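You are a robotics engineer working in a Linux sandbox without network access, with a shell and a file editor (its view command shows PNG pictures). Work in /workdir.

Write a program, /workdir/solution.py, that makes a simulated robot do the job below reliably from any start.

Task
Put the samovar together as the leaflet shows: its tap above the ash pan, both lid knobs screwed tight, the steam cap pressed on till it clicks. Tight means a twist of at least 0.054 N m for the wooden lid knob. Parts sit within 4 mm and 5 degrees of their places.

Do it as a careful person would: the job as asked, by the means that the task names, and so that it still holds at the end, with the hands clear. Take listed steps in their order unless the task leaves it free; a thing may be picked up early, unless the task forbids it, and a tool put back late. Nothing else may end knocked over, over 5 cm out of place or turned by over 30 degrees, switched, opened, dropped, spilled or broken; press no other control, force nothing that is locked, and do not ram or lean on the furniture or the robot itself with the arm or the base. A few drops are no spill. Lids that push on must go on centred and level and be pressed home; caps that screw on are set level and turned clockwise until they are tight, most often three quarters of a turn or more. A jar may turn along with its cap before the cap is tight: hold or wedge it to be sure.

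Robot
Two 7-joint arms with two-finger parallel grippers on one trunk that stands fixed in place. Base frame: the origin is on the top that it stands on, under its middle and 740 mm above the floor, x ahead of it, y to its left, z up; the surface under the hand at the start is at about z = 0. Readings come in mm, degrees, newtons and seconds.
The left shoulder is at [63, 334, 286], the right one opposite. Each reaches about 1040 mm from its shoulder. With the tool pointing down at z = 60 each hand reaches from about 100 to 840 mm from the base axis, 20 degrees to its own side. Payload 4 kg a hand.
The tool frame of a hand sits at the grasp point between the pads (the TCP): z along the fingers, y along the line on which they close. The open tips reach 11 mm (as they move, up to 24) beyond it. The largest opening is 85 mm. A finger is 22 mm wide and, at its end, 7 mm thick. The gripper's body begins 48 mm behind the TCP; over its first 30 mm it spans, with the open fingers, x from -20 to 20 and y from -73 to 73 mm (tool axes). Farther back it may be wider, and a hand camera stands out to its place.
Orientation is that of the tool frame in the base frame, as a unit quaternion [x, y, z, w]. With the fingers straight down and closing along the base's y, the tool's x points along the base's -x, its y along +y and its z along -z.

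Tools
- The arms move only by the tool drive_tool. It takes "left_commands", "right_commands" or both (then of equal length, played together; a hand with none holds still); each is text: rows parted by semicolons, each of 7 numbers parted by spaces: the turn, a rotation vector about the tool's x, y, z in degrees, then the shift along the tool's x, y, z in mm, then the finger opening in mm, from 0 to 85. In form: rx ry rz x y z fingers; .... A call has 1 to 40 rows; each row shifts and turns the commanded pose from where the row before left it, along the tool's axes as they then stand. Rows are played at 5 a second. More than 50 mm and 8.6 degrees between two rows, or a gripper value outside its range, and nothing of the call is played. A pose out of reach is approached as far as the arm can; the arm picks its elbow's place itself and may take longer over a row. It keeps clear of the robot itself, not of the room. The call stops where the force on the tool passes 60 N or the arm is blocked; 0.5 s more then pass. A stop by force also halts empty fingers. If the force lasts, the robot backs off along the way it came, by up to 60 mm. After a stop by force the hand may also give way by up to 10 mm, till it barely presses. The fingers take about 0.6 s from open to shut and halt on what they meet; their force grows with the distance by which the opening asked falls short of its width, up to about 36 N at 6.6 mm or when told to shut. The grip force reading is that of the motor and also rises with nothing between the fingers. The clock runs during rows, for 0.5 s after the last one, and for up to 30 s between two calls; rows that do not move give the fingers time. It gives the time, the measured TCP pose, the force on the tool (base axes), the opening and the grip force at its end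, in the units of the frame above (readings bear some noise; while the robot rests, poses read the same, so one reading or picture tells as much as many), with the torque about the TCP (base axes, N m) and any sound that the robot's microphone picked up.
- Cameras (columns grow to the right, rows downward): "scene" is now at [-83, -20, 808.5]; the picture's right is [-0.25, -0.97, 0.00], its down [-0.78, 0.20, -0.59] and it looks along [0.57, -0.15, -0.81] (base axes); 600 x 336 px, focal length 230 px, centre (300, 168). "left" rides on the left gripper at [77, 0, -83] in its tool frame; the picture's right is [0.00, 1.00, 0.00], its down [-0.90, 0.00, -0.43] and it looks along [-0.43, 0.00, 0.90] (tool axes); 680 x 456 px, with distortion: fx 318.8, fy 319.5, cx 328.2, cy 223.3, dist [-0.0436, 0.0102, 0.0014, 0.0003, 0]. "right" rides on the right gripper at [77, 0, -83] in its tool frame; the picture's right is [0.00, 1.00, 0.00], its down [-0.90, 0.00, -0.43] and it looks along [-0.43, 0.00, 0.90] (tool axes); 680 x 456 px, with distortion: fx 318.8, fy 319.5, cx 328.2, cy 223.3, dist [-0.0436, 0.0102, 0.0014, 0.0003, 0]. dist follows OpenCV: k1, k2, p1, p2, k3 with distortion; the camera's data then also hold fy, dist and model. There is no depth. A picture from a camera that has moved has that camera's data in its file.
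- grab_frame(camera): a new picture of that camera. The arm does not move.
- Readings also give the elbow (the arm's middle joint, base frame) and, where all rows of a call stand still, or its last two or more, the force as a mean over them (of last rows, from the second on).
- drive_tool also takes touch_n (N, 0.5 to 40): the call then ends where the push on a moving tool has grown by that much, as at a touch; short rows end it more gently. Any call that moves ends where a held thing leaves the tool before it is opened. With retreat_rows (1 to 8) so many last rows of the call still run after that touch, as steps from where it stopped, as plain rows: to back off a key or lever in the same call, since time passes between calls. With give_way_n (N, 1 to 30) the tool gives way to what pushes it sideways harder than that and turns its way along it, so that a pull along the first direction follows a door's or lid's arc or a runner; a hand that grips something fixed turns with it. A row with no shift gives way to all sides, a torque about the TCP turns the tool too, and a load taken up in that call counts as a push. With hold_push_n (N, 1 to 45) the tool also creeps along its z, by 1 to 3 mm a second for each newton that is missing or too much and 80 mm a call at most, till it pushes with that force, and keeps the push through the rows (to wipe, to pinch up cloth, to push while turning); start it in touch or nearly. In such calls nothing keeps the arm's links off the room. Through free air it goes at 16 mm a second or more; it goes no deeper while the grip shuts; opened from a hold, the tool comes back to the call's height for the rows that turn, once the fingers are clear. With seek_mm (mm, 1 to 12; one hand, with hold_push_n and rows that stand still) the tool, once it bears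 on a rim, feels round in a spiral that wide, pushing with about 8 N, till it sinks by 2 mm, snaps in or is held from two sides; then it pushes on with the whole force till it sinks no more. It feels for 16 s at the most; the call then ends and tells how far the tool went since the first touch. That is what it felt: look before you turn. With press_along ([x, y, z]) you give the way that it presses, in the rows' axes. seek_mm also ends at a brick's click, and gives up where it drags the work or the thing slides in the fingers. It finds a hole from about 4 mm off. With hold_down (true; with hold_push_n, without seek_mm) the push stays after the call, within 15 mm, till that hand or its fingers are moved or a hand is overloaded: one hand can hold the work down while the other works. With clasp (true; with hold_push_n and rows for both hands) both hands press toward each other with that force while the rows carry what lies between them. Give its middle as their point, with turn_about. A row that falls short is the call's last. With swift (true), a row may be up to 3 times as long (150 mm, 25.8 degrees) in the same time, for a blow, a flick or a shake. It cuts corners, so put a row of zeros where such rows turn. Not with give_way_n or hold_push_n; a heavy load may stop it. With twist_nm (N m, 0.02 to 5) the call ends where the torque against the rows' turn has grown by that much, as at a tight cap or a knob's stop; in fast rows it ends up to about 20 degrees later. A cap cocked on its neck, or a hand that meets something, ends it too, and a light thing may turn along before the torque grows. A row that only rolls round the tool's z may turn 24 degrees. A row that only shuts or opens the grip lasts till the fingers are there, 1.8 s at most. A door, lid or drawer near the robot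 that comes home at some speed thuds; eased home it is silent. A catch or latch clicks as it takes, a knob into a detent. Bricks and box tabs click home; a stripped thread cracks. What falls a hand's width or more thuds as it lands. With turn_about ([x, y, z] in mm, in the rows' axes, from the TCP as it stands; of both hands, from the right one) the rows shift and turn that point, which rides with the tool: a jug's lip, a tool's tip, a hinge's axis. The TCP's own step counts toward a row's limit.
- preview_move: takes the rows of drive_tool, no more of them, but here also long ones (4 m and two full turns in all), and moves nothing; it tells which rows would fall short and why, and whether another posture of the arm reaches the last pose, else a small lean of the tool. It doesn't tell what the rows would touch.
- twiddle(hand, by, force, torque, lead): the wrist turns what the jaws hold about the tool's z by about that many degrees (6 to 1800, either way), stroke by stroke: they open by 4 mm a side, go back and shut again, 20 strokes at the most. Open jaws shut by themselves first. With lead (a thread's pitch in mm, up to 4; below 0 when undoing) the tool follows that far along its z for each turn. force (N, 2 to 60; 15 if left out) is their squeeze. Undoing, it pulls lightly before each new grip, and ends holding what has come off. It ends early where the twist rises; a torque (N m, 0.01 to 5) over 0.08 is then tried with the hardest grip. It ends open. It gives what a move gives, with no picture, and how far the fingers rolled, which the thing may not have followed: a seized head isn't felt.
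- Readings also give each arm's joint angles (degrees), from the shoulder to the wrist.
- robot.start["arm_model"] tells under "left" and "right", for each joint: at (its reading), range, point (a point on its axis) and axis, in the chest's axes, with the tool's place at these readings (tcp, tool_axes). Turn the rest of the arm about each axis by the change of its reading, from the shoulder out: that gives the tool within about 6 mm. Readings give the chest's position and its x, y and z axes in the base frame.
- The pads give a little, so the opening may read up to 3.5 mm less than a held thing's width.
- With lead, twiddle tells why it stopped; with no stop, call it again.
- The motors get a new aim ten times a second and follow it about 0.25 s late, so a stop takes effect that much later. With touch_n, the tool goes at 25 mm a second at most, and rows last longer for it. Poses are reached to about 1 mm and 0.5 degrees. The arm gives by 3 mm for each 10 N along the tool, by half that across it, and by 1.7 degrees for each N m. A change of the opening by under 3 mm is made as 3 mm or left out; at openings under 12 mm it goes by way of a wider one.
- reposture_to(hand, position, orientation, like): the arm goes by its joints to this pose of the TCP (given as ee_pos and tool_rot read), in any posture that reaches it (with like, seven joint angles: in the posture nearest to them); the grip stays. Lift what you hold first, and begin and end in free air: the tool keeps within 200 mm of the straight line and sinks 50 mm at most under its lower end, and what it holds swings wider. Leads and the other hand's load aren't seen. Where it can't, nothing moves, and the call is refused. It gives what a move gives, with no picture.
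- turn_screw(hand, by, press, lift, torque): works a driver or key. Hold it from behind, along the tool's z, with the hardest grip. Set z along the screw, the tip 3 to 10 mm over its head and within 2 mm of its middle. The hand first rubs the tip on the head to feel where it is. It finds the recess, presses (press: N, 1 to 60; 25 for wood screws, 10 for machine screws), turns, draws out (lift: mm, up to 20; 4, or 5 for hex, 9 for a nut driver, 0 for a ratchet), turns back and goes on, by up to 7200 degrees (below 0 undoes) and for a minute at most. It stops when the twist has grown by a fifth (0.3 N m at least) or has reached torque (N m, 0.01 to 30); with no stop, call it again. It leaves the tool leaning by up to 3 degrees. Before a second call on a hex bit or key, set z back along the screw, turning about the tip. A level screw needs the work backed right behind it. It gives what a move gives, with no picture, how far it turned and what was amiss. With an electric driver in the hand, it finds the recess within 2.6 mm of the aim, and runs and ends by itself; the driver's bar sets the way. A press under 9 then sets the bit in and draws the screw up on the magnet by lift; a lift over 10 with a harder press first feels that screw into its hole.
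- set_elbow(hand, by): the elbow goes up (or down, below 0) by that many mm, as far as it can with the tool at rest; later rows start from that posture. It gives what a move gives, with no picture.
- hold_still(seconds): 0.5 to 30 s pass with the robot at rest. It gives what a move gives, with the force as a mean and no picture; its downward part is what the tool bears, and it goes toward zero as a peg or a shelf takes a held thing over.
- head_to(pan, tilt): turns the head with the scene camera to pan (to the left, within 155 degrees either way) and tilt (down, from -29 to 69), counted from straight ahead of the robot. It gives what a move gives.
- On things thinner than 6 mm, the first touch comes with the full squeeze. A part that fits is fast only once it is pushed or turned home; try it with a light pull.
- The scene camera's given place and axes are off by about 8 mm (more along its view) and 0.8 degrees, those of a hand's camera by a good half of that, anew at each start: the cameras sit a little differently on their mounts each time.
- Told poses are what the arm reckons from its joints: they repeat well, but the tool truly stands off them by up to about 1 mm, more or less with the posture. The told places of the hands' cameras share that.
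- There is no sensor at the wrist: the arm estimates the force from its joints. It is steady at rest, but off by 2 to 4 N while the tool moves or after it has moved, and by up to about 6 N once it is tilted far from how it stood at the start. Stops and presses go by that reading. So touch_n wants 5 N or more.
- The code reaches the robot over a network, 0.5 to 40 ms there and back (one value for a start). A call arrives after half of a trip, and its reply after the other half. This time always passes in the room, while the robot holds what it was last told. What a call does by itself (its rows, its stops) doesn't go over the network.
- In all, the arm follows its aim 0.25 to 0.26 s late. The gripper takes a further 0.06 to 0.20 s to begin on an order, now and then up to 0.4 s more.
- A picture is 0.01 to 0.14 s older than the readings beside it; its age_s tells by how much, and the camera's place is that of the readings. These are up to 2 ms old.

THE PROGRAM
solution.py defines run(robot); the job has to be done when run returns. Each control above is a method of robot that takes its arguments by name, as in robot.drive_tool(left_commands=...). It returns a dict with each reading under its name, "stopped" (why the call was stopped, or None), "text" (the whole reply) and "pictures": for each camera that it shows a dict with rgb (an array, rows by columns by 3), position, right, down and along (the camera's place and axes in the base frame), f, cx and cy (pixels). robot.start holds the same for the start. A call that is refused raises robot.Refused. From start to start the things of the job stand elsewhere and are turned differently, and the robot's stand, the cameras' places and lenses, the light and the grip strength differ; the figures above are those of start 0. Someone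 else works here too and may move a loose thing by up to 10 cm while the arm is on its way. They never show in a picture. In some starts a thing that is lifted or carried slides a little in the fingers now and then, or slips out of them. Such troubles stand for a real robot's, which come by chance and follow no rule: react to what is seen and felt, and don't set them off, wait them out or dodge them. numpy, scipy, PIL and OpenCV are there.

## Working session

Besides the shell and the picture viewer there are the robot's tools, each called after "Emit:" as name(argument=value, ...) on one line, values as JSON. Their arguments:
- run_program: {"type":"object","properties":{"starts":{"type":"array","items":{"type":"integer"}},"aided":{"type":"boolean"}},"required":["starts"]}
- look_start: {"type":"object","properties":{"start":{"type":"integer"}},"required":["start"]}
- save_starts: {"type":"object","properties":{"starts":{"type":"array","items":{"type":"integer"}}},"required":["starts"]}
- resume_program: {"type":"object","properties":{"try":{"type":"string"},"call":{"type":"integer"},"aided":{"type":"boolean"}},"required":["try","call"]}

Start 0 reads:
time_s: 0.0
left_ee_pos: [460.6, 3.4, 373.7]
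left_tool_rot: [0.0, 1.0, 0.001, 0.0]
left_ft_force: [0.0, 0.0, 0.0]
left_wrist_torque: [0.0, 0.0, 0.0]
left_width: 85.3
left_grip_force: 0.1
left_joint angles: [38.2, 29.0, -1.8, 55.7, 1.0, 95.4, 140.3]
left_elbow: [223.9, 208.1, 653.9]
right_ee_pos: [498.8, -335.3, 244.3]
right_tool_rot: [0.0, 1.0, 0.0, 0.0]
right_ft_force: [0.0, 0.0, 0.0]
right_wrist_torque: [0.0, 0.0, 0.0]
right_width: 85.3
right_grip_force: 0.1
right_joint angles: [22.8, 22.6, 33.7, 93.4, -13.3, 68.0, -166.1]
right_elbow: [215.1, -272.1, 673.3]
chest position: [0.2, -0.2, 285.8]
chest axes: [[1.0, 0.0, 0.0], [0.0, 1.0, 0.0], [0.0, 0.0, 1.0]]
head pan, tilt: [-14.5, 53.8]
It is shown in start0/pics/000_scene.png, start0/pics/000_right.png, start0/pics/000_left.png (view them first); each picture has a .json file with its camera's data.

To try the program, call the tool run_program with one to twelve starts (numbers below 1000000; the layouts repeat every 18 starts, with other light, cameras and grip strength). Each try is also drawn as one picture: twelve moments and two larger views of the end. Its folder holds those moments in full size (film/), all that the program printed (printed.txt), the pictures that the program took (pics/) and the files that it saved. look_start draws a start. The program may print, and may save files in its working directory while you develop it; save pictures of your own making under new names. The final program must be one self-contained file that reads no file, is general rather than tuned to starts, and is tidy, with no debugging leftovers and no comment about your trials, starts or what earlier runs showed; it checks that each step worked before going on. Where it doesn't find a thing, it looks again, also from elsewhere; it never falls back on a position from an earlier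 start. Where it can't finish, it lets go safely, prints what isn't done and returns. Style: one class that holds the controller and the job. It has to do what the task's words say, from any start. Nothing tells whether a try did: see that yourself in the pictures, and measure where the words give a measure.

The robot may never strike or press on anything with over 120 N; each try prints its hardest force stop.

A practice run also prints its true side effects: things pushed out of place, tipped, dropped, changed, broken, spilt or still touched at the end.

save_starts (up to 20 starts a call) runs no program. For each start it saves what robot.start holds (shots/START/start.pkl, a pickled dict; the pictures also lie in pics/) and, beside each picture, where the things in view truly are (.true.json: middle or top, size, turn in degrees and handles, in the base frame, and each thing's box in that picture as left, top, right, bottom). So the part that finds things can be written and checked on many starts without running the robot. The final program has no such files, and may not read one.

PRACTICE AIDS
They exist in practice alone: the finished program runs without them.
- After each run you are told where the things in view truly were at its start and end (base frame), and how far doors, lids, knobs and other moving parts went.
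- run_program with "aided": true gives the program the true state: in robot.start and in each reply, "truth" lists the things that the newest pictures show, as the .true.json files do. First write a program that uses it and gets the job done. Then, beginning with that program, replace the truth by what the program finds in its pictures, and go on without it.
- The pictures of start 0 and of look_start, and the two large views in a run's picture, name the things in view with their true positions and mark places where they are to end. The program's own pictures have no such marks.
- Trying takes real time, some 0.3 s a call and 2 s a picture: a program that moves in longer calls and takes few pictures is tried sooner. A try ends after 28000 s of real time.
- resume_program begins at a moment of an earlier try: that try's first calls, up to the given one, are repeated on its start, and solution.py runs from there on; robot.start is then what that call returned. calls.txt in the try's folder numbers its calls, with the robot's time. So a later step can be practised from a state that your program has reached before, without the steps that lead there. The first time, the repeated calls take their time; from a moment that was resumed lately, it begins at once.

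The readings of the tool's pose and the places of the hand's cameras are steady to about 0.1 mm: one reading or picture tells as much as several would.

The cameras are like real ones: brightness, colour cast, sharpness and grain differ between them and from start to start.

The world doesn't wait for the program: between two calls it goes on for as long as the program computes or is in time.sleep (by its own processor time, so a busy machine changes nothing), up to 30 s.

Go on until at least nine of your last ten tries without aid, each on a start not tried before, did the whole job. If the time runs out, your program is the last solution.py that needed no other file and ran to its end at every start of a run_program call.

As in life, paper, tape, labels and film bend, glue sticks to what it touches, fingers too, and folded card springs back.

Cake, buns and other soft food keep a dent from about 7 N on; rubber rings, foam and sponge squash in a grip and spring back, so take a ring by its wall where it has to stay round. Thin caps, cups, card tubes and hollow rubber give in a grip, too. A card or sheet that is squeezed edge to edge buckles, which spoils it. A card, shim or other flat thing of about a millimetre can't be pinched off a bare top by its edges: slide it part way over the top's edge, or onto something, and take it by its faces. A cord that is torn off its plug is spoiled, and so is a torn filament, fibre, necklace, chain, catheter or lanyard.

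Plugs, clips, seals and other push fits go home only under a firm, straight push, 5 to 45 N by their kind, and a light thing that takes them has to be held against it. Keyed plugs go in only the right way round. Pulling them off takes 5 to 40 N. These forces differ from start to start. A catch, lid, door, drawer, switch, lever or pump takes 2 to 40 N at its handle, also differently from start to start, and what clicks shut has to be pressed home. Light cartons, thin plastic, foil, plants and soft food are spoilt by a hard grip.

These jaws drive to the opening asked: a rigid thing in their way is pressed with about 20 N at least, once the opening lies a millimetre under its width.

```bash
cd /workdir; ls -laR . | head -50; cat start0/pics/*.json; nproc; free -g; python3 -V
```

```text
.:
total 16
drwxr-xr-x  4 agent agent 4096 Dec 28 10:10 .
drwxr-xr-x 22 root  root  4096 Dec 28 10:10 ..
drwxr-xr-x  2 agent agent 4096 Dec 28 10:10 pics
drwxr-xr-x  3 agent agent 4096 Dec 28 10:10 start0

./pics:
total 8
drwxr-xr-x 2 agent agent 4096 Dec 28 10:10 .
drwxr-xr-x 4 agent agent 4096 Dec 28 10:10 ..

./start0:
total 12
drwxr-xr-x 3 agent agent 4096 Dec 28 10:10 .
drwxr-xr-x 4 agent agent 4096 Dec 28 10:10 ..
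drwxr-xr-x 2 agent agent 4096 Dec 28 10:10 pics

./start0/pics:
total 1076
drwxr-xr-x 2 agent agent   4096 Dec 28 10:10 .
drwxr-xr-x 3 agent agent   4096 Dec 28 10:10 ..
-rw-r--r-- 1 agent agent    267 Jan  1  1970 000_left.json
-rw-r--r-- 1 agent agent 390190 Jan  1  1970 000_left.png
-rw-r--r-- 1 agent agent    270 Jan  1  1970 000_right.json
-rw-r--r-- 1 agent agent 368296 Jan  1  1970 000_right.png
-rw-r--r-- 1 agent agent    195 Jan  1  1970 000_scene.json
-rw-r--r-- 1 agent agent 318829 Jan  1  1970 000_scene.png
{"position": [383.2, 3.8, 456.2], "right": [-0.0006, 1.0, 0.0018], "down": [0.9023, -0.0002, 0.431], "along": [0.431, 0.0018, -0.9023], "f": 318.8, "cx": 328.2, "cy": 223.3, "fy": 319.5, "dist": [-0.0436, 0.0102, 0.0014, 0.0003, 0], "model": "radial", "age_s": 0.039}{"position": [421.4, -334.7, 328.5], "right": [-0.0002, 1.0, -0.0001], "down": [0.9023, 0.0002, 0.4311], "along": [0.4312, -0.0, -0.9023], "f": 318.8, "cx": 328.2, "cy": 223.3, "fy": 319.5, "dist": [-0.0436, 0.0102, 0.0014, 0.0003, 0], "model": "radial", "age_s": 0.037}{"position": [-83.0, -20.0, 808.5], "right": [-0.2507, -0.9681, 0.0], "down": [-0.7815, 0.2024, -0.5902], "along": [0.5714, -0.148, -0.8072], "f": 230.4, "cx": 300.0, "cy": 168.0, "age_s": 0.036}2
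               total        used        free      shared  buff/cache   available
Mem:               3           0           3           0           0           3
Swap:              0           0           0
Python 3.13.15
```

View /workdir/start0/pics/000_scene.png

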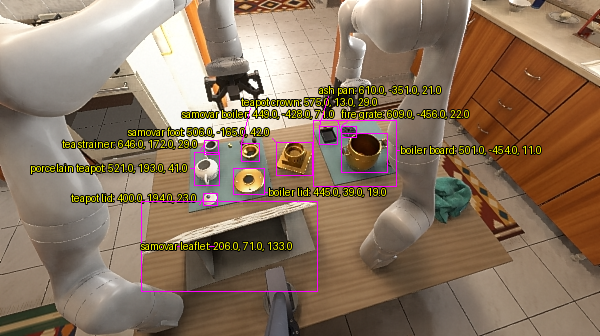

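View /workdir/start0/pics/000_right.png

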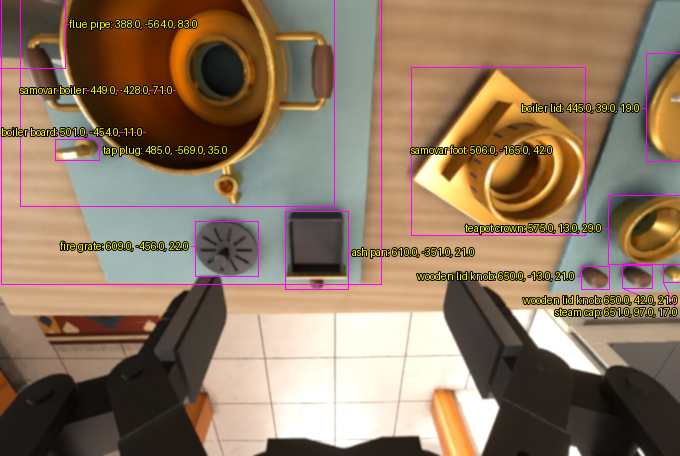

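View /workdir/start0/pics/000_left.png

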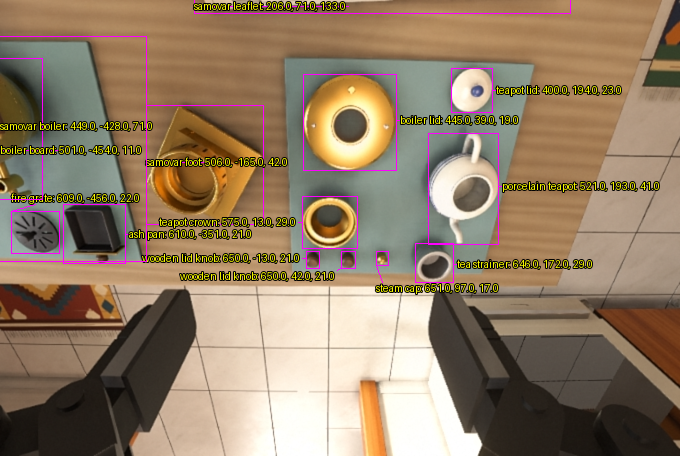

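Emit:
save_starts(starts=[0,1,2,3,4,5,6,7,8,9,10,11,12,13,14,15,16,17])

```text
shots/0: start.pkl, pics/000_scene.true.json, pics/000_right.true.json, pics/000_left.true.json
shots/1: start.pkl, pics/000_scene.true.json, pics/000_right.true.json, pics/000_left.true.json
shots/2: start.pkl, pics/000_scene.true.json, pics/000_right.true.json, pics/000_left.true.json
shots/3: start.pkl, pics/000_scene.true.json, pics/000_right.true.json, pics/000_left.true.json
shots/4: start.pkl, pics/000_scene.true.json, pics/000_right.true.json, pics/000_left.true.json
shots/5: start.pkl, pics/000_scene.true.json, pics/000_right.true.json, pics/000_left.true.json
shots/6: start.pkl, pics/000_scene.true.json, pics/000_right.true.json, pics/000_left.true.json
shots/7: start.pkl, pics/000_scene.true.json, pics/000_right.true.json, pics/000_left.true.json
shots/8: start.pkl, pics/000_scene.true.json, pics/000_right.true.json, pics/000_left.true.json
shots/9: start.pkl, pics/000_scene.true.json, pics/000_right.true.json, pics/000_left.true.json
shots/10: start.pkl, pics/000_scene.true.json, pics/000_right.true.json, pics/000_left.true.json
shots/11: start.pkl, pics/000_scene.true.json, pics/000_right.true.json, pics/000_left.true.json
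shots/12: start.pkl, pics/000_scene.true.json, pics/000_right.true.json, pics/000_left.true.json
shots/13: start.pkl, pics/000_scene.true.json, pics/000_right.true.json, pics/000_left.true.json
shots/14: start.pkl, pics/000_scene.true.json, pics/000_right.true.json, pics/000_left.true.json
shots/15: start.pkl, pics/000_scene.true.json, pics/000_right.true.json, pics/000_left.true.json
shots/16: start.pkl, pics/000_scene.true.json, pics/000_right.true.json, pics/000_left.true.json
shots/17: start.pkl, pics/000_scene.true.json, pics/000_right.true.json, pics/000_left.true.json
```

Emit:
look_start(start=1)

```text
time_s: 0.0
left_ee_pos: [458.0, 46.8, 374.3]
left_tool_rot: [-0.001, 1.0, -0.001, 0.001]
left_ft_force: [0.0, 0.0, 0.0]
left_wrist_torque: [0.0, 0.0, 0.0]
left_width: 85.2
left_grip_force: 0.0
left_joint angles: [29.3, 24.9, -10.6, 62.6, 4.4, 92.7, 141.3]
left_elbow: [216.9, 249.0, 668.2]
right_ee_pos: [499.0, -335.3, 244.2]
right_tool_rot: [0.0, 1.0, 0.0, 0.0]
right_ft_force: [0.0, 0.0, 0.0]
right_wrist_torque: [0.0, 0.0, 0.0]
right_width: 85.2
right_grip_force: 0.1
right_joint angles: [-36.3, 31.2, -55.7, 91.2, 26.8, 72.0, 155.9]
right_elbow: [226.8, -463.0, 648.0]
chest position: [0.1, 0.0, 285.7]
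chest axes: [[1.0, 0.0, 0.0], [0.0, 1.0, 0.0], [0.0, 0.0, 1.0]]
head pan, tilt: [-13.6, 50.4]
pictures: runs/002_start1/pics/000_scene.png, runs/002_start1/pics/000_right.png, runs/002_start1/pics/000_left.png
```

```bash
cd /workdir; ls -R shots/0 runs; cat shots/0/pics/000_scene.true.json; echo; cat shots/0/pics/000_right.true.json; echo; python3 -c "
import pickle
d=pickle.load(open('shots/0/start.pkl','rb'))
for k,v in d.items():
    if k=='pictures':
        for c,p in v.items(): print(c,{a:(b.shape if a=='rgb' else b) for a,b in p.items()})
    else: print(k,repr(v))
"; pip list 2>/dev/null; which gcc g++ cc
```

```text
runs:
002_start1

runs/002_start1:
pics

runs/002_start1/pics:
000_left.json
000_left.png
000_right.json
000_right.png
000_scene.json
000_scene.png

shots/0:
pics
start.pkl

shots/0/pics:
000_left.json
000_left.png
000_left.true.json
000_right.json
000_right.png
000_right.true.json
000_scene.json
000_scene.png
000_scene.true.json
{"time_s": 0.0, "things": [{"name": "samovar foot", "centre": [506.0, -165.0, 42.0], "size": [124.0, 124.0, 84.0], "yaw": 58.0, "tilt": 0, "foot_top_z": [0.0, 84.0], "box": [276, 142, 312, 175]}, {"name": "fire grate", "centre": [609.0, -456.0, 22.0], "size": [73.0, 73.0, 27.0], "yaw": 89.0, "tilt": 0, "foot_top_z": [8.0, 35.0], "box": [341, 126, 356, 137]}, {"name": "samovar boiler", "centre": [449.0, -428.0, 71.0], "size": [190.0, 186.0, 125.0], "yaw": 89.0, "tilt": 0, "foot_top_z": [8.0, 133.0], "box": [341, 133, 387, 172]}, {"name": "flue pipe", "centre": [388.0, -564.0, 83.0], "size": [52.0, 52.0, 150.0], "yaw": 89.0, "tilt": 0, "foot_top_z": [8.0, 158.0]}, {"name": "boiler lid", "centre": [445.0, 39.0, 19.0], "size": [124.0, 124.0, 22.0], "yaw": 90.0, "tilt": 0, "foot_top_z": [8.0, 30.0], "box": [233, 168, 264, 194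]}, {"name": "teapot crown", "centre": [575.0, 13.0, 29.0], "size": [77.0, 77.0, 41.0], "yaw": 90.0, "tilt": 0, "foot_top_z": [8.0, 49.0], "box": [241, 143, 259, 161]}, {"name": "porcelain teapot", "centre": [521.0, 193.0, 41.0], "size": [149.0, 88.0, 66.0], "yaw": 180.0, "tilt": 0, "foot_top_z": [8.0, 74.0], "box": [194, 152, 219, 185]}, {"name": "tea strainer", "centre": [646.0, 172.0, 29.0], "size": [54.0, 54.0, 41.0], "yaw": 90.0, "tilt": 0, "foot_top_z": [8.0, 49.0], "box": [204, 140, 218, 154]}, {"name": "teapot lid", "centre": [400.0, 194.0, 23.0], "size": [52.0, 52.0, 30.0], "yaw": 90.0, "tilt": 0, "foot_top_z": [8.0, 38.0], "box": [203, 193, 217, 205]}, {"name": "ash pan", "centre": [610.0, -351.0, 21.0], "size": [70.0, 94.0, 26.0], "yaw": 89.0, "tilt": 0, "foot_top_z": [8.0, 34.0], "box": [319, 126, 337, 144]}, {"name": "tap plug", "centre": [485.0, -569.0, 35.0], "size": [28.0, 17.0, 54.0], "yaw": 89.0, "tilt": 0, "foot_top_z": [8.0, 62.0]}, {"name": "wooden lid knob", "centre": [650.0, -13.0, 21.0], "size": [21.0, 21.0, 26.0], "yaw": 90.0, "tilt": 0, "foot_top_z": [8.0, 34.0]}, {"name": "wooden lid knob", "centre": [650.0, 42.0, 21.0], "size": [21.0, 21.0, 26.0], "yaw": 90.0, "tilt": 0, "foot_top_z": [8.0, 34.0]}, {"name": "steam cap", "centre": [651.0, 97.0, 17.0], "size": [16.0, 16.0, 18.0], "yaw": 90.0, "tilt": 0, "foot_top_z": [8.0, 26.0]}, {"name": "boiler board", "centre": [501.0, -454.0, 11.0], "size": [320.0, 320.0, 22.0], "yaw": 89.0, "tilt": 0, "foot_top_z": [0.0, 22.0], "box": [313, 120, 396, 186]}, {"name": "samovar leaflet", "centre": [206.0, 71.0, 133.0], "size": [420.0, 193.0, 265.0], "yaw": 93.0, "tilt": 0, "foot_top_z": [0.0, 265.0], "box": [141, 201, 317, 291]}]}
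{"time_s": 0.0, "things": [{"name": "samovar foot", "centre": [506.0, -165.0, 42.0], "size": [124.0, 124.0, 84.0], "yaw": 58.0, "tilt": 0, "foot_top_z": [0.0, 84.0], "box": [411, 67, 585, 235]}, {"name": "fire grate", "centre": [609.0, -456.0, 22.0], "size": [73.0, 73.0, 27.0], "yaw": 89.0, "tilt": 0, "foot_top_z": [8.0, 35.0], "box": [195, 221, 258, 276]}, {"name": "samovar boiler", "centre": [449.0, -428.0, 71.0], "size": [190.0, 186.0, 125.0], "yaw": 89.0, "tilt": 0, "foot_top_z": [8.0, 133.0], "box": [20, -20, 334, 206]}, {"name": "flue pipe", "centre": [388.0, -564.0, 83.0], "size": [52.0, 52.0, 150.0], "yaw": 89.0, "tilt": 0, "foot_top_z": [8.0, 158.0], "box": [-27, -15, 65, 68]}, {"name": "boiler lid", "centre": [445.0, 39.0, 19.0], "size": [124.0, 124.0, 22.0], "yaw": 90.0, "tilt": 0, "foot_top_z": [8.0, 30.0], "box": [646, 53, 686, 161]}, {"name": "teapot crown", "centre": [575.0, 13.0, 29.0], "size": [77.0, 77.0, 41.0], "yaw": 90.0, "tilt": 0, "foot_top_z": [8.0, 49.0], "box": [608, 195, 686, 264]}, {"name": "porcelain teapot", "centre": [521.0, 193.0, 41.0], "size": [149.0, 88.0, 66.0], "yaw": 180.0, "tilt": 0, "foot_top_z": [8.0, 74.0]}, {"name": "tea strainer", "centre": [646.0, 172.0, 29.0], "size": [54.0, 54.0, 41.0], "yaw": 90.0, "tilt": 0, "foot_top_z": [8.0, 49.0]}, {"name": "teapot lid", "centre": [400.0, 194.0, 23.0], "size": [52.0, 52.0, 30.0], "yaw": 90.0, "tilt": 0, "foot_top_z": [8.0, 38.0]}, {"name": "ash pan", "centre": [610.0, -351.0, 21.0], "size": [70.0, 94.0, 26.0], "yaw": 89.0, "tilt": 0, "foot_top_z": [8.0, 34.0], "box": [285, 211, 348, 289]}, {"name": "tap plug", "centre": [485.0, -569.0, 35.0], "size": [28.0, 17.0, 54.0], "yaw": 89.0, "tilt": 0, "foot_top_z": [8.0, 62.0], "box": [55, 139, 99, 160]}, {"name": "wooden lid knob", "centre":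 [650.0, -13.0, 21.0], "size": [21.0, 21.0, 26.0], "yaw": 90.0, "tilt": 0, "foot_top_z": [8.0, 34.0], "box": [581, 266, 609, 289]}, {"name": "wooden lid knob", "centre": [650.0, 42.0, 21.0], "size": [21.0, 21.0, 26.0], "yaw": 90.0, "tilt": 0, "foot_top_z": [8.0, 34.0], "box": [622, 265, 652, 288]}, {"name": "steam cap", "centre": [651.0, 97.0, 17.0], "size": [16.0, 16.0, 18.0], "yaw": 90.0, "tilt": 0, "foot_top_z": [8.0, 26.0], "box": [663, 264, 686, 282]}, {"name": "boiler board", "centre": [501.0, -454.0, 11.0], "size": [320.0, 320.0, 22.0], "yaw": 89.0, "tilt": 0, "foot_top_z": [0.0, 22.0], "box": [1, -20, 381, 284]}, {"name": "samovar leaflet", "centre": [206.0, 71.0, 133.0], "size": [420.0, 193.0, 265.0], "yaw": 93.0, "tilt": 0, "foot_top_z": [0.0, 265.0]}]}
stopped None
text 'time_s: 0.0\nleft_ee_pos: [460.6, 3.4, 373.7]\nleft_tool_rot: [0.0, 1.0, 0.001, 0.0]\nleft_ft_force: [0.0, 0.0, 0.0]\nleft_wrist_torque: [0.0, 0.0, 0.0]\nleft_width: 85.3\nleft_grip_force: 0.1\nleft_joint angles: [38.2, 29.0, -1.8, 55.7, 1.0, 95.4, 140.3]\nleft_elbow: [223.9, 208.1, 653.9]\nright_ee_pos: [498.8, -335.3, 244.3]\nright_tool_rot: [0.0, 1.0, 0.0, 0.0]\nright_ft_force: [0.0, 0.0, 0.0]\nright_wrist_torque: [0.0, 0.0, 0.0]\nright_width: 85.3\nright_grip_force: 0.1\nright_joint angles: [22.8, 22.6, 33.7, 93.4, -13.3, 68.0, -166.1]\nright_elbow: [215.1, -272.1, 673.3]\nchest position: [0.2, -0.2, 285.8]\nchest axes: [[1.0, 0.0, 0.0], [0.0, 1.0, 0.0], [0.0, 0.0, 1.0]]\nhead pan, tilt: [-14.5, 53.8]'
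time_s 0.0
left_ee_pos [460.6, 3.4, 373.7]
left_tool_rot [0.0, 1.0, 0.001, 0.0]
left_ft_force [0.0, 0.0, 0.0]
left_wrist_torque [0.0, 0.0, 0.0]
left_width 85.3
left_grip_force 0.1
left_joint angles [38.2, 29.0, -1.8, 55.7, 1.0, 95.4, 140.3]
left_elbow [223.9, 208.1, 653.9]
right_ee_pos [498.8, -335.3, 244.3]
right_tool_rot [0.0, 1.0, 0.0, 0.0]
right_ft_force [0.0, 0.0, 0.0]
right_wrist_torque [0.0, 0.0, 0.0]
right_width 85.3
right_grip_force 0.1
right_joint angles [22.8, 22.6, 33.7, 93.4, -13.3, 68.0, -166.1]
right_elbow [215.1, -272.1, 673.3]
chest position [0.2, -0.2, 285.8]
chest axes [[1.0, 0.0, 0.0], [0.0, 1.0, 0.0], [0.0, 0.0, 1.0]]
head pan, tilt [-14.5, 53.8]
scene {'position': array([-83. , -20. , 808.5]), 'right': array([-0.2507, -0.9681,  0.    ]), 'down': array([-0.7815,  0.2024, -0.5902]), 'along': array([ 0.5714, -0.148 , -0.8072]), 'f': 230.4, 'cx': 300.0, 'cy': 168.0, 'age_s': 0.036, 'rgb': (336, 600, 3)}
right {'position': array([ 421.4, -334.7,  328.5]), 'right': array([-2.e-04,  1.e+00, -1.e-04]), 'down': array([9.023e-01, 2.000e-04, 4.311e-01]), 'along': array([ 0.4312, -0.    , -0.9023]), 'f': 318.8, 'cx': 328.2, 'cy': 223.3, 'fy': 319.5, 'dist': array([-0.0436,  0.0102,  0.0014,  0.0003,  0.    ]), 'model': 'radial', 'age_s': 0.037, 'rgb': (456, 680, 3)}
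left {'position': array([383.2,   3.8, 456.2]), 'right': array([-6.0e-04,  1.0e+00,  1.8e-03]), 'down': array([ 9.023e-01, -2.000e-04,  4.310e-01]), 'along': array([ 0.431 ,  0.0018, -0.9023]), 'f': 318.8, 'cx': 328.2, 'cy': 223.3, 'fy': 319.5, 'dist': array([-0.0436,  0.0102,  0.0014,  0.0003,  0.    ]), 'model': 'radial', 'age_s': 0.039, 'rgb': (456, 680, 3)}
arm_model {'left': {'at': [38.21, 29.04, -1.77, 55.65, 0.96, 95.35, 140.31], 'range': [[-175.0, 175.0], [-126.0, 126.0], [-175.0, 175.0], [2.0, 145.0], [-175.0, 175.0], [-117.0, 117.0], [-175.0, 175.0]], 'point': [[60.0, 330.0, -128.3], [63.3, 334.2, 0.0], [147.5, 276.1, 184.0], [223.7, 208.0, 368.0], [379.3, 70.6, 387.4], [460.4, 3.1, 397.2], [460.4, 3.2, 229.7]], 'axis': [[0.0, 0.0, -1.0], [0.6186, 0.7857, 0.0], [0.3814, -0.3003, 0.8743], [0.6395, 0.7686, -0.015], [0.7663, -0.6358, 0.0926], [0.6384, 0.7697, 0.0017], [0.0006, 0.0017, -1.0]], 'slides': [False, False, False, False, False, False, False], 'tcp': [460.5, 3.5, 87.7], 'tool_axes': [[-1.0, -0.0002, -0.0006], [-0.0002, 1.0, 0.0017], [0.0006, 0.0017, -1.0]]}, 'right': {'at': [22.83, 22.6, 33.72, 93.42, -13.3, 68.0, -166.15], 'range': [[-175.0, 175.0], [-126.0, 126.0], [-175.0, 175.0], [2.0, 145.0], [-175.0, 175.0], [-117.0, 117.0], [-175.0, 175.0]], 'point': [[60.0, -330.0, -128.3], [62.1, -335.0, 0.0], [139.1, -309.5, 194.3], [214.6, -271.9, 387.1], [403.2, -312.1, 307.8], [498.6, -335.4, 268.1], [498.7, -335.3, 100.7]], 'axis': [[0.0, 0.0, 1.0], [-0.388, 0.9217, 0.0], [-0.3543, -0.1491, -0.9232], [0.1495, 0.9655, -0.2134], [-0.9003, 0.2222, 0.3742], [0.2395, 0.9709, 0.0], [-0.0005, 0.0002, 1.0]], 'slides': [False, False, False, False, False, False, False], 'tcp': [498.8, -335.3, -41.4], 'tool_axes': [[-1.0, 0.0001, -0.0005], [0.0001, 1.0, -0.0002], [0.0005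, -0.0002, -1.0]]}}which: no gcc in (/usr/local/sbin:/usr/local/bin:/usr/sbin:/usr/bin:/sbin:/bin)
which: no g++ in (/usr/local/sbin:/usr/local/bin:/usr/sbin:/usr/bin:/sbin:/bin)
which: no cc in (/usr/local/sbin:/usr/local/bin:/usr/sbin:/usr/bin:/sbin:/bin)
```

View /workdir/runs/002_start1/pics/000_scene.png

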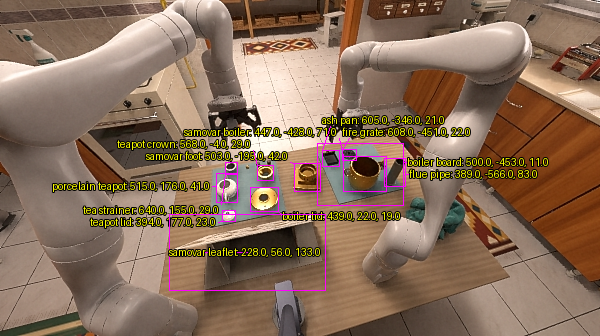

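```bash
cd /workdir; python3 -c "
import json,glob,collections
D=collections.defaultdict(list)
for s in range(18):
    t=json.load(open(f'shots/{s}/pics/000_scene.true.json'))['things']
    for i,x in enumerate(t): D[x['name']].append((s,x['centre'],x['size'],x['yaw']))
for k,v in D.items():
    print(k)
    for r in v: print('  ',*r)
" | awk '{gsub(/\.0/,""); print}'; python3 -c "
import numpy, scipy, cv2, PIL; print(numpy.__version__, scipy.__version__, cv2.__version__, PIL.__version__)
import pkgutil; print([m.name for m in pkgutil.iter_modules() if 'site-packages' in str(m.module_finder)])"
```

```text
samovar foot
   0 [506, -165, 42] [124, 124, 84] 58
   1 [503, -195, 42] [124, 124, 84] 73
   2 [474, -212, 42] [124, 124, 84] 100
   3 [511, -157, 42] [124, 124, 84] 94
   4 [502, -197, 42] [124, 124, 84] 104
   5 [378, 84, 42] [124, 124, 84] 56
   6 [474, -153, 42] [124, 124, 84] 97
   7 [472, -209, 42] [124, 124, 84] 88
   8 [502, -192, 42] [124, 124, 84] 99
   9 [464, -176, 42] [124, 124, 84] 68
   10 [484, -212, 42] [124, 124, 84] 90
   11 [516, -187, 42] [124, 124, 84] 87
   12 [493, -167, 42] [124, 124, 84] 80
   13 [474, -192, 42] [124, 124, 84] 101
   14 [496, -201, 42] [124, 124, 84] 83
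   15 [505, -216, 42] [124, 124, 84] 91
   16 [514, -176, 42] [124, 124, 84] 109
   17 [499, -180, 42] [124, 124, 84] 57
fire grate
   0 [609, -456, 22] [73, 73, 27] 89
   1 [608, -451, 22] [73, 73, 27] 91
   2 [614, -462, 22] [73, 73, 27] 90
   3 [616, -458, 22] [73, 73, 27] 88
   4 [615, -466, 22] [73, 73, 27] 87
   5 [268, -197, 22] [73, 73, 27] 46
   6 [611, -449, 22] [73, 73, 27] 91
   7 [626, -457, 22] [73, 73, 27] 88
   8 [618, -449, 22] [73, 73, 27] 95
   9 [612, -452, 22] [73, 73, 27] 92
   10 [623, -450, 22] [73, 73, 27] 90
   11 [613, -456, 22] [73, 73, 27] 89
   12 [615, -440, 22] [73, 73, 27] 93
   13 [628, -447, 22] [73, 73, 27] 91
   14 [619, -459, 22] [73, 73, 27] 89
   15 [610, -456, 22] [73, 73, 27] 91
   16 [618, -460, 22] [73, 73, 27] 92
   17 [623, -450, 22] [73, 73, 27] 90
samovar boiler
   0 [449, -428, 71] [190, 186, 125] 89
   1 [447, -428, 71] [190, 186, 125] 91
   2 [453, -437, 71] [190, 186, 125] 90
   3 [456, -427, 71] [190, 186, 125] 88
   4 [456, -433, 71] [190, 186, 125] 87
   5 [171, -66, 71] [190, 186, 125] 46
   6 [450, -426, 71] [190, 186, 125] 91
   7 [466, -427, 71] [190, 186, 125] 88
   8 [456, -438, 71] [190, 186, 125] 95
   9 [451, -432, 71] [190, 186, 125] 92
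   10 [462, -425, 71] [190, 186, 125] 90
   11 [453, -430, 71] [190, 186, 125] 89
   12 [453, -425, 71] [190, 186, 125] 93
   13 [466, -425, 71] [190, 186, 125] 91
   14 [459, -430, 71] [190, 186, 125] 89
   15 [449, -434, 71] [190, 186, 125] 91
   16 [457, -439, 71] [190, 186, 125] 92
   17 [462, -425, 71] [190, 186, 125] 90
flue pipe
   0 [388, -564, 83] [52, 52, 150] 89
   1 [389, -566, 83] [52, 52, 150] 91
   2 [394, -575, 83] [52, 52, 150] 90
   3 [392, -562, 83] [52, 52, 150] 88
   4 [390, -567, 83] [52, 52, 150] 87
   5 [33, -122, 83] [52, 52, 150] 46
   6 [392, -564, 83] [52, 52, 150] 91
   7 [402, -562, 83] [52, 52, 150] 88
   8 [408, -579, 83] [52, 52, 150] 95
   9 [396, -571, 83] [52, 52, 150] 92
   10 [403, -562, 83] [52, 52, 150] 90
   11 [392, -566, 83] [52, 52, 150] 89
   12 [402, -565, 83] [52, 52, 150] 93
   13 [410, -564, 83] [52, 52, 150] 91
   14 [397, -566, 83] [52, 52, 150] 89
   15 [392, -572, 83] [52, 52, 150] 91
   16 [402, -578, 83] [52, 52, 150] 92
   17 [403, -562, 83] [52, 52, 150] 90
boiler lid
   0 [445, 39, 19] [124, 124, 22] 90
   1 [439, 22, 19] [124, 124, 22] 89
   2 [443, 16, 19] [124, 124, 22] 90
   3 [435, 15, 19] [124, 124, 22] 90
   4 [449, 22, 19] [124, 124, 22] 91
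   5 [469, 257, 19] [124, 124, 22] 52
   6 [443, 37, 19] [124, 124, 22] 88
   7 [435, 15, 19] [124, 124, 22] 90
   8 [435, 15, 19] [124, 124, 22] 90
   9 [440, 23, 19] [124, 124, 22] 92
   10 [435, 15, 19] [124, 124, 22] 90
   11 [435, 15, 19] [124, 124, 22] 90
   12 [435, 15, 19] [124, 124, 22] 90
   13 [448, 21, 19] [124, 124, 22] 93
   14 [435, 15, 19] [124, 124, 22] 90
   15 [448, 12, 19] [124, 124, 22] 90
   16 [433, 20, 19] [124, 124, 22] 89
   17 [427, 24, 19] [124, 124, 22] 88
teapot crown
   0 [575, 13, 29] [77, 77, 41] 90
   1 [568, -4, 29] [77, 77, 41] 89
   2 [573, -9, 29] [77, 77, 41] 90
   3 [565, -10, 29] [77, 77, 41] 90
   4 [580, -1, 29] [77, 77, 41] 91
   5 [556, 157, 29] [77, 77, 41] 52
   6 [572, 6, 29] [77, 77, 41] 88
   7 [565, -10, 29] [77, 77, 41] 90
   8 [565, -10, 29] [77, 77, 41] 90
   9 [571, 3, 29] [77, 77, 41] 92
   10 [565, -10, 29] [77, 77, 41] 90
   11 [565, -10, 29] [77, 77, 41] 90
   12 [565, -10, 29] [77, 77, 41] 90
   13 [579, 2, 29] [77, 77, 41] 93
   14 [565, -10, 29] [77, 77, 41] 90
   15 [578, -13, 29] [77, 77, 41] 90
   16 [563, -8, 29] [77, 77, 41] 89
   17 [556, -6, 29] [77, 77, 41] 88
porcelain teapot
   0 [521, 193, 41] [149, 88, 66] 180
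   1 [515, 176, 41] [149, 88, 66] 179
   2 [519, 171, 41] [149, 88, 66] 180
   3 [510, 170, 41] [149, 88, 66] 180
   4 [522, 178, 41] [149, 88, 66] -179
   5 [624, 333, 41] [149, 88, 66] 142
   6 [524, 188, 41] [149, 88, 66] 178
   7 [510, 170, 41] [149, 88, 66] 180
   8 [510, 170, 41] [149, 88, 66] 180
   9 [510, 181, 41] [149, 88, 66] -178
   10 [510, 170, 41] [149, 88, 66] -180
   11 [510, 170, 41] [149, 88, 66] 180
   12 [510, 170, 41] [149, 88, 66] 180
   13 [517, 179, 41] [149, 88, 66] -177
   14 [510, 170, 41] [149, 88, 66] 180
   15 [523, 167, 41] [149, 88, 66] -180
   16 [512, 173, 41] [149, 88, 66] 179
   17 [508, 176, 41] [149, 88, 66] 178
tea strainer
   0 [646, 172, 29] [54, 54, 41] 90
   1 [640, 155, 29] [54, 54, 41] 89
   2 [643, 151, 29] [54, 54, 41] 90
   3 [635, 150, 29] [54, 54, 41] 90
   4 [648, 160, 29] [54, 54, 41] 91
   5 [710, 239, 29] [54, 54, 41] 52
   6 [648, 163, 29] [54, 54, 41] 88
   7 [635, 150, 29] [54, 54, 41] 90
   8 [635, 150, 29] [54, 54, 41] 90
   9 [635, 165, 29] [54, 54, 41] 92
   10 [635, 150, 29] [54, 54, 41] 90
   11 [635, 150, 29] [54, 54, 41] 90
   12 [635, 150, 29] [54, 54, 41] 90
   13 [642, 165, 29] [54, 54, 41] 93
   14 [635, 150, 29] [54, 54, 41] 90
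   15 [648, 147, 29] [54, 54, 41] 90
   16 [636, 150, 29] [54, 54, 41] 89
   17 [632, 152, 29] [54, 54, 41] 88
teapot lid
   0 [400, 194, 23] [52, 52, 30] 90
   1 [394, 177, 23] [52, 52, 30] 89
   2 [397, 171, 23] [52, 52, 30] 90
   3 [389, 170, 23] [52, 52, 30] 90
   4 [401, 176, 23] [52, 52, 30] 91
   5 [529, 407, 23] [52, 52, 30] 52
   6 [403, 193, 23] [52, 52, 30] 88
   7 [389, 170, 23] [52, 52, 30] 90
   8 [389, 170, 23] [52, 52, 30] 90
   9 [389, 176, 23] [52, 52, 30] 92
   10 [389, 170, 23] [52, 52, 30] 90
   11 [389, 170, 23] [52, 52, 30] 90
   12 [389, 170, 23] [52, 52, 30] 90
   13 [396, 174, 23] [52, 52, 30] 93
   14 [389, 170, 23] [52, 52, 30] 90
   15 [402, 167, 23] [52, 52, 30] 90
   16 [391, 176, 23] [52, 52, 30] 89
   17 [387, 181, 23] [52, 52, 30] 88
ash pan
   0 [610, -351, 21] [70, 94, 26] 89
   1 [605, -346, 21] [70, 94, 26] 91
   2 [613, -357, 21] [70, 94, 26] 90
   3 [619, -353, 21] [70, 94, 26] 88
   4 [620, -361, 21] [70, 94, 26] 87
   5 [341, -121, 21] [70, 94, 26] 46
   6 [608, -344, 21] [70, 94, 26] 91
   7 [628, -352, 21] [70, 94, 26] 88
   8 [608, -345, 21] [70, 94, 26] 95
   9 [608, -347, 21] [70, 94, 26] 92
   10 [622, -345, 21] [70, 94, 26] 90
   11 [613, -351, 21] [70, 94, 26] 89
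   12 [608, -336, 21] [70, 94, 26] 93
   13 [624, -342, 21] [70, 94, 26] 91
   14 [621, -354, 21] [70, 94, 26] 89
   15 [608, -351, 21] [70, 94, 26] 91
   16 [614, -355, 21] [70, 94, 26] 92
   17 [622, -345, 21] [70, 94, 26] 90
tap plug
   0 [485, -569, 35] [28, 17, 54] 89
   1 [486, -568, 35] [28, 17, 54] 91
   2 [491, -577, 35] [28, 17, 54] 90
   3 [489, -568, 35] [28, 17, 54] 88
   4 [487, -575, 35] [28, 17, 54] 87
   5 [100, -192, 35] [28, 17, 54] 46
   6 [489, -566, 35] [28, 17, 54] 91
   7 [499, -568, 35] [28, 17, 54] 88
   8 [505, -574, 35] [28, 17, 54] 95
   9 [493, -571, 35] [28, 17, 54] 92
   10 [500, -565, 35] [28, 17, 54] 90
   11 [489, -570, 35] [28, 17, 54] 89
   12 [499, -562, 35] [28, 17, 54] 93
   13 [507, -565, 35] [28, 17, 54] 91
   14 [494, -571, 35] [28, 17, 54] 89
   15 [489, -573, 35] [28, 17, 54] 91
   16 [499, -578, 35] [28, 17, 54] 92
   17 [500, -565, 35] [28, 17, 54] 90
wooden lid knob
   0 [650, -13, 21] [21, 21, 26] 90
   0 [650, 42, 21] [21, 21, 26] 90
   1 [643, -30, 21] [21, 21, 26] 89
   1 [644, 25, 21] [21, 21, 26] 89
   2 [648, -34, 21] [21, 21, 26] 90
   2 [648, 21, 21] [21, 21, 26] 90
   3 [640, -35, 21] [21, 21, 26] 90
   3 [640, 20, 21] [21, 21, 26] 90
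   4 [655, -25, 21] [21, 21, 26] 91
   4 [654, 30, 21] [21, 21, 26] 91
   5 [599, 91, 21] [21, 21, 26] 52
   5 [634, 134, 21] [21, 21, 26] 52
   6 [646, -22, 21] [21, 21, 26] 88
   6 [648, 33, 21] [21, 21, 26] 88
   7 [640, -35, 21] [21, 21, 26] 90
   7 [640, 20, 21] [21, 21, 26] 90
   8 [640, -35, 21] [21, 21, 26] 90
   8 [640, 20, 21] [21, 21, 26] 90
   9 [647, -19, 21] [21, 21, 26] 92
   9 [645, 35, 21] [21, 21, 26] 92
   10 [640, -35, 21] [21, 21, 26] 90
   10 [640, 20, 21] [21, 21, 26] 90
   11 [640, -35, 21] [21, 21, 26] 90
   11 [640, 20, 21] [21, 21, 26] 90
   12 [640, -35, 21] [21, 21, 26] 90
   12 [640, 20, 21] [21, 21, 26] 90
   13 [655, -20, 21] [21, 21, 26] 93
   13 [653, 35, 21] [21, 21, 26] 93
   14 [640, -35, 21] [21, 21, 26] 90
   14 [640, 20, 21] [21, 21, 26] 90
   15 [653, -38, 21] [21, 21, 26] 90
   15 [653, 17, 21] [21, 21, 26] 90
   16 [637, -35, 21] [21, 21, 26] 89
   16 [638, 20, 21] [21, 21, 26] 89
   17 [630, -33, 21] [21, 21, 26] 88
   17 [632, 22, 21] [21, 21, 26] 88
steam cap
   0 [651, 97, 17] [16, 16, 18] 90
   1 [644, 80, 17] [16, 16, 18] 89
   2 [648, 76, 17] [16, 16, 18] 90
   3 [640, 75, 17] [16, 16, 18] 90
   4 [654, 85, 17] [16, 16, 18] 91
   5 [668, 177, 17] [16, 16, 18] 52
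   6 [650, 88, 17] [16, 16, 18] 88
   7 [640, 75, 17] [16, 16, 18] 90
   8 [640, 75, 17] [16, 16, 18] 90
   9 [643, 90, 17] [16, 16, 18] 92
   10 [640, 75, 17] [16, 16, 18] 90
   11 [640, 75, 17] [16, 16, 18] 90
   12 [640, 75, 17] [16, 16, 18] 90
   13 [651, 90, 17] [16, 16, 18] 93
   14 [640, 75, 17] [16, 16, 18] 90
   15 [653, 72, 17] [16, 16, 18] 90
   16 [640, 75, 17] [16, 16, 18] 89
   17 [635, 76, 17] [16, 16, 18] 88
boiler board
   0 [501, -454, 11] [320, 320, 22] 89
   1 [500, -453, 11] [320, 320, 22] 91
   2 [506, -462, 11] [320, 320, 22] 90
   3 [508, -454, 11] [320, 320, 22] 88
   4 [508, -460, 11] [320, 320, 22] 87
   6 [503, -450, 11] [320, 320, 22] 91
   7 [518, -453, 11] [320, 320, 22] 88
   8 [511, -458, 11] [320, 320, 22] 95
   9 [504, -455, 11] [320, 320, 22] 92
   10 [515, -450, 11] [320, 320, 22] 90
   11 [505, -455, 11] [320, 320, 22] 89
   12 [507, -447, 11] [320, 320, 22] 93
   13 [520, -449, 11] [320, 320, 22] 91
   14 [511, -457, 11] [320, 320, 22] 89
   15 [502, -458, 11] [320, 320, 22] 91
   16 [511, -463, 11] [320, 320, 22] 92
   17 [515, -450, 11] [320, 320, 22] 90
samovar leaflet
   0 [206, 71, 133] [420, 193, 265] 93
   1 [228, 56, 133] [420, 193, 265] 89
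   5 [374, 519, 133] [420, 193, 265] 43
   6 [237, 56, 133] [420, 193, 265] 87
   7 [232, 59, 133] [420, 193, 265] 91
   8 [227, 79, 133] [420, 193, 265] 86
   11 [227, 57, 133] [420, 193, 265] 89
   14 [219, 62, 133] [420, 193, 265] 94
teapot board
   2 [523, 91, 4] [320, 320, 8] 90
   3 [515, 90, 4] [320, 320, 8] 90
   4 [528, 98, 4] [320, 320, 8] 91
   5 [579, 267, 4] [320, 320, 8] 52
   12 [515, 90, 4] [320, 320, 8] 90
   13 [525, 100, 4] [320, 320, 8] 93
   15 [528, 87, 4] [320, 320, 8] 90
   16 [515, 93, 4] [320, 320, 8] 89
   17 [510, 96, 4] [320, 320, 8] 88
2.3.5 1.16.1 4.12.0 12.3.0
['OpenGL', 'PIL', 'absl', 'etils', 'fsspec', 'glfw', 'importlib_resources', 'mujoco', 'numpy', 'scipy', 'typing_extensions', 'zipp']
```

```bash
cd /workdir; python3 -c "
import cv2,numpy as np
ims=[cv2.imread(f'shots/{s}/pics/000_scene.png')[60:300,120:480] for s in range(18)]
rows=[np.hstack(ims[i*4:i*4+4]+[np.zeros_like(ims[0])]*(4-len(ims[i*4:i*4+4]))) for i in range(5)]
cv2.imwrite('pics/all_scene.png',np.vstack(rows))
"
```

```text
(no output)
```

View /workdir/pics/all_scene.png

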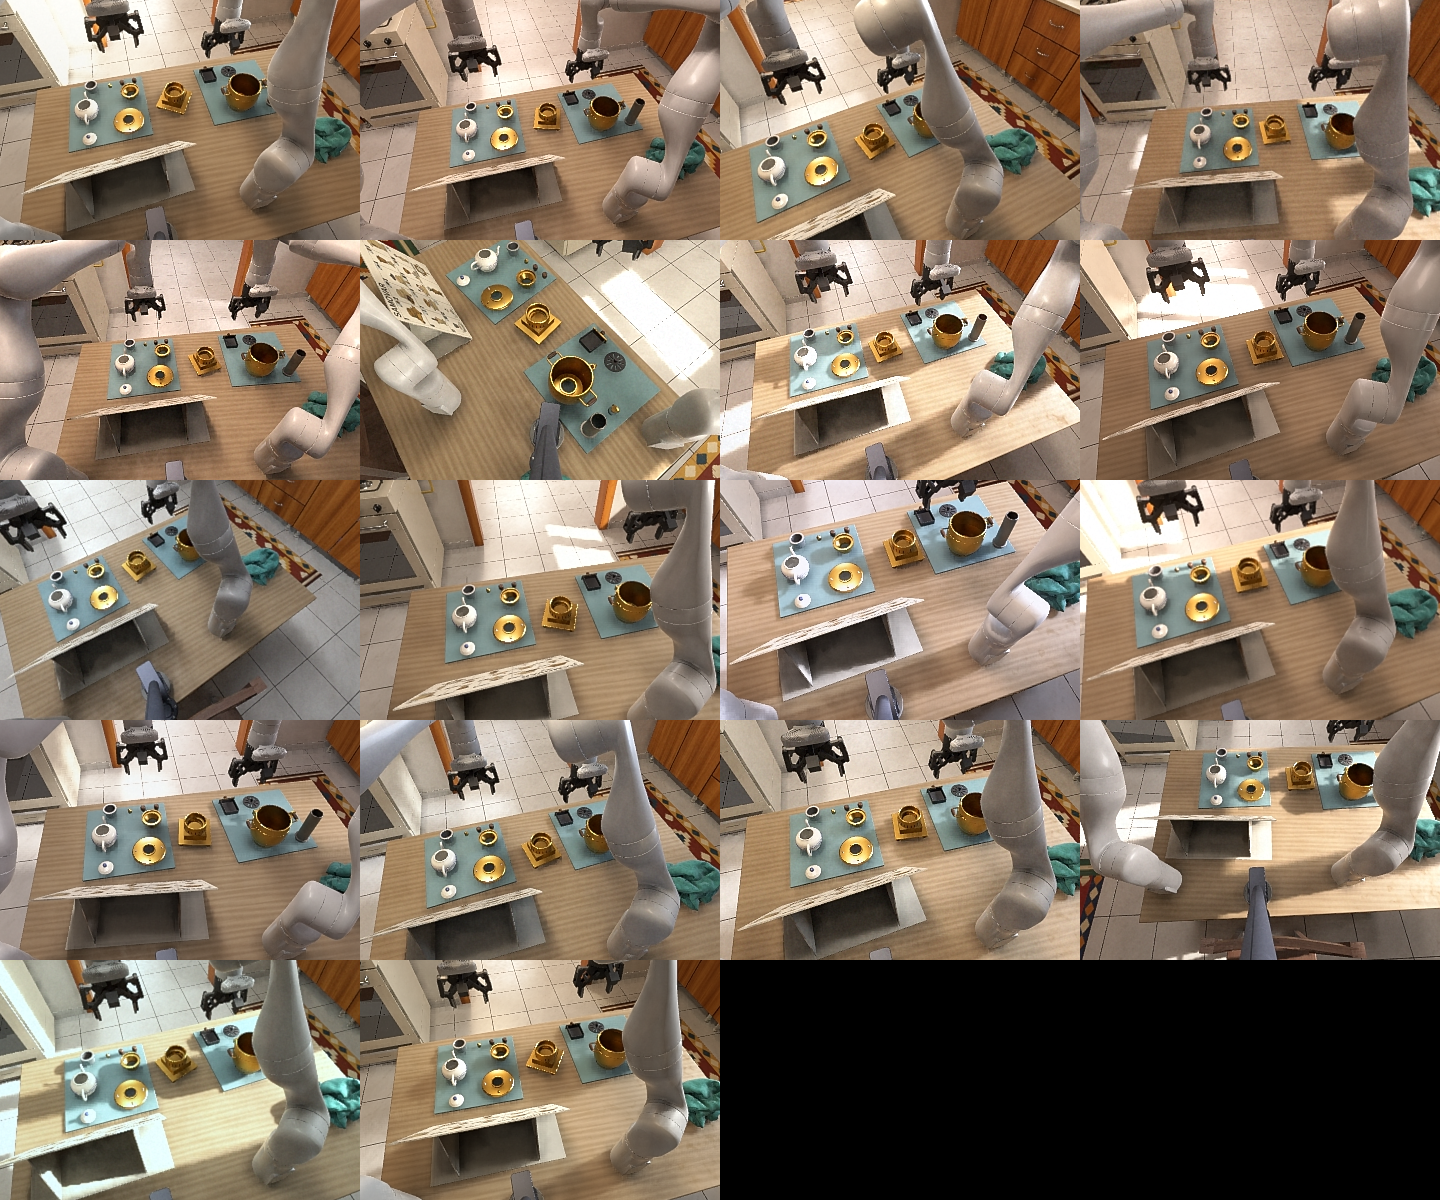

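Emit:
save_starts(starts=[18,19,20,21,22,23,24,25,26,27,28,29,30,31,32,33,34,35,41,59])

```text
shots/18: start.pkl, pics/000_scene.true.json, pics/000_right.true.json, pics/000_left.true.json
shots/19: start.pkl, pics/000_scene.true.json, pics/000_right.true.json, pics/000_left.true.json
shots/20: start.pkl, pics/000_scene.true.json, pics/000_right.true.json, pics/000_left.true.json
shots/21: start.pkl, pics/000_scene.true.json, pics/000_right.true.json, pics/000_left.true.json
shots/22: start.pkl, pics/000_scene.true.json, pics/000_right.true.json, pics/000_left.true.json
shots/23: start.pkl, pics/000_scene.true.json, pics/000_right.true.json, pics/000_left.true.json
shots/24: start.pkl, pics/000_scene.true.json, pics/000_right.true.json, pics/000_left.true.json
shots/25: start.pkl, pics/000_scene.true.json, pics/000_right.true.json, pics/000_left.true.json
shots/26: start.pkl, pics/000_scene.true.json, pics/000_right.true.json, pics/000_left.true.json
shots/27: start.pkl, pics/000_scene.true.json, pics/000_right.true.json, pics/000_left.true.json
shots/28: start.pkl, pics/000_scene.true.json, pics/000_right.true.json, pics/000_left.true.json
shots/29: start.pkl, pics/000_scene.true.json, pics/000_right.true.json, pics/000_left.true.json
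shots/30: start.pkl, pics/000_scene.true.json, pics/000_right.true.json, pics/000_left.true.json
shots/31: start.pkl, pics/000_scene.true.json, pics/000_right.true.json, pics/000_left.true.json
shots/32: start.pkl, pics/000_scene.true.json, pics/000_right.true.json, pics/000_left.true.json
shots/33: start.pkl, pics/000_scene.true.json, pics/000_right.true.json, pics/000_left.true.json
shots/34: start.pkl, pics/000_scene.true.json, pics/000_right.true.json, pics/000_left.true.json
shots/35: start.pkl, pics/000_scene.true.json, pics/000_right.true.json, pics/000_left.true.json
shots/41: start.pkl, pics/000_scene.true.json, pics/000_right.true.json, pics/000_left.true.json
shots/59: start.pkl, pics/000_scene.true.json, pics/000_right.true.json, pics/000_left.true.json
```

```bash
cd /workdir; cat > solution.py <<'EOF'
import numpy as np, json
from scipy.spatial.transform import Rotation as Rot

def down(yaw=0, tilt=0):
    return Rot.from_euler('z', yaw, degrees=True) * Rot.from_euler('y', 180 + tilt, degrees=True)

class C:
    def __init__(s, robot):
        s.r = robot; s.last = robot.start; s.grip = {'left': 85, 'right': 85}
    def pose(s, h):
        return np.array(s.last[h + '_ee_pos']), Rot.from_quat(s.last[h + '_tool_rot'])
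    def go(s, h, p, R, **kw):
        p0, R0 = s.pose(h); p = np.array(p, float)
        rv = (R0.inv() * R).as_rotvec(degrees=True)
        n = int(max(1, np.ceil(np.linalg.norm(p - p0) / 40), np.ceil(np.linalg.norm(rv) / 8)))
        rows = []; Rc = R0
        for i in range(n):
            d = Rc.inv().apply((p - p0) / n)
            rows.append(' '.join('%.3f' % v for v in [*(rv / n), *d, s.grip[h]]))
            Rc = Rc * Rot.from_rotvec(rv / n, degrees=True)
        s.last = s.r.drive_tool(**{h + '_commands': ';'.join(rows)}, **kw)
        p1, R1 = s.pose(h)
        print(h, 'err', (p1 - p).round(1), np.degrees((R1.inv() * R).magnitude()).round(2), s.last['stopped'], list(s.last.get('pictures', {})))
    def shot(s, h):
        return s.r.grab_frame(camera=h)

def run(robot):
    c = C(robot)
    c.go('left', [500, 70, 330], down(90))
    print(c.last['text'])
    c.go('left', [480, 70, 250], down(180 - 1, -30))
    print(c.last['text'])
    r = c.shot('left'); print(r['text']); print(r.keys())
    for y in (170, 70, -30):
        for (x, z) in ((330, 230), (370, 150)):
            c.go('left', [x, y, z], down(179, -30))
            c.shot('left')
EOF
```

```text
(no output)
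```

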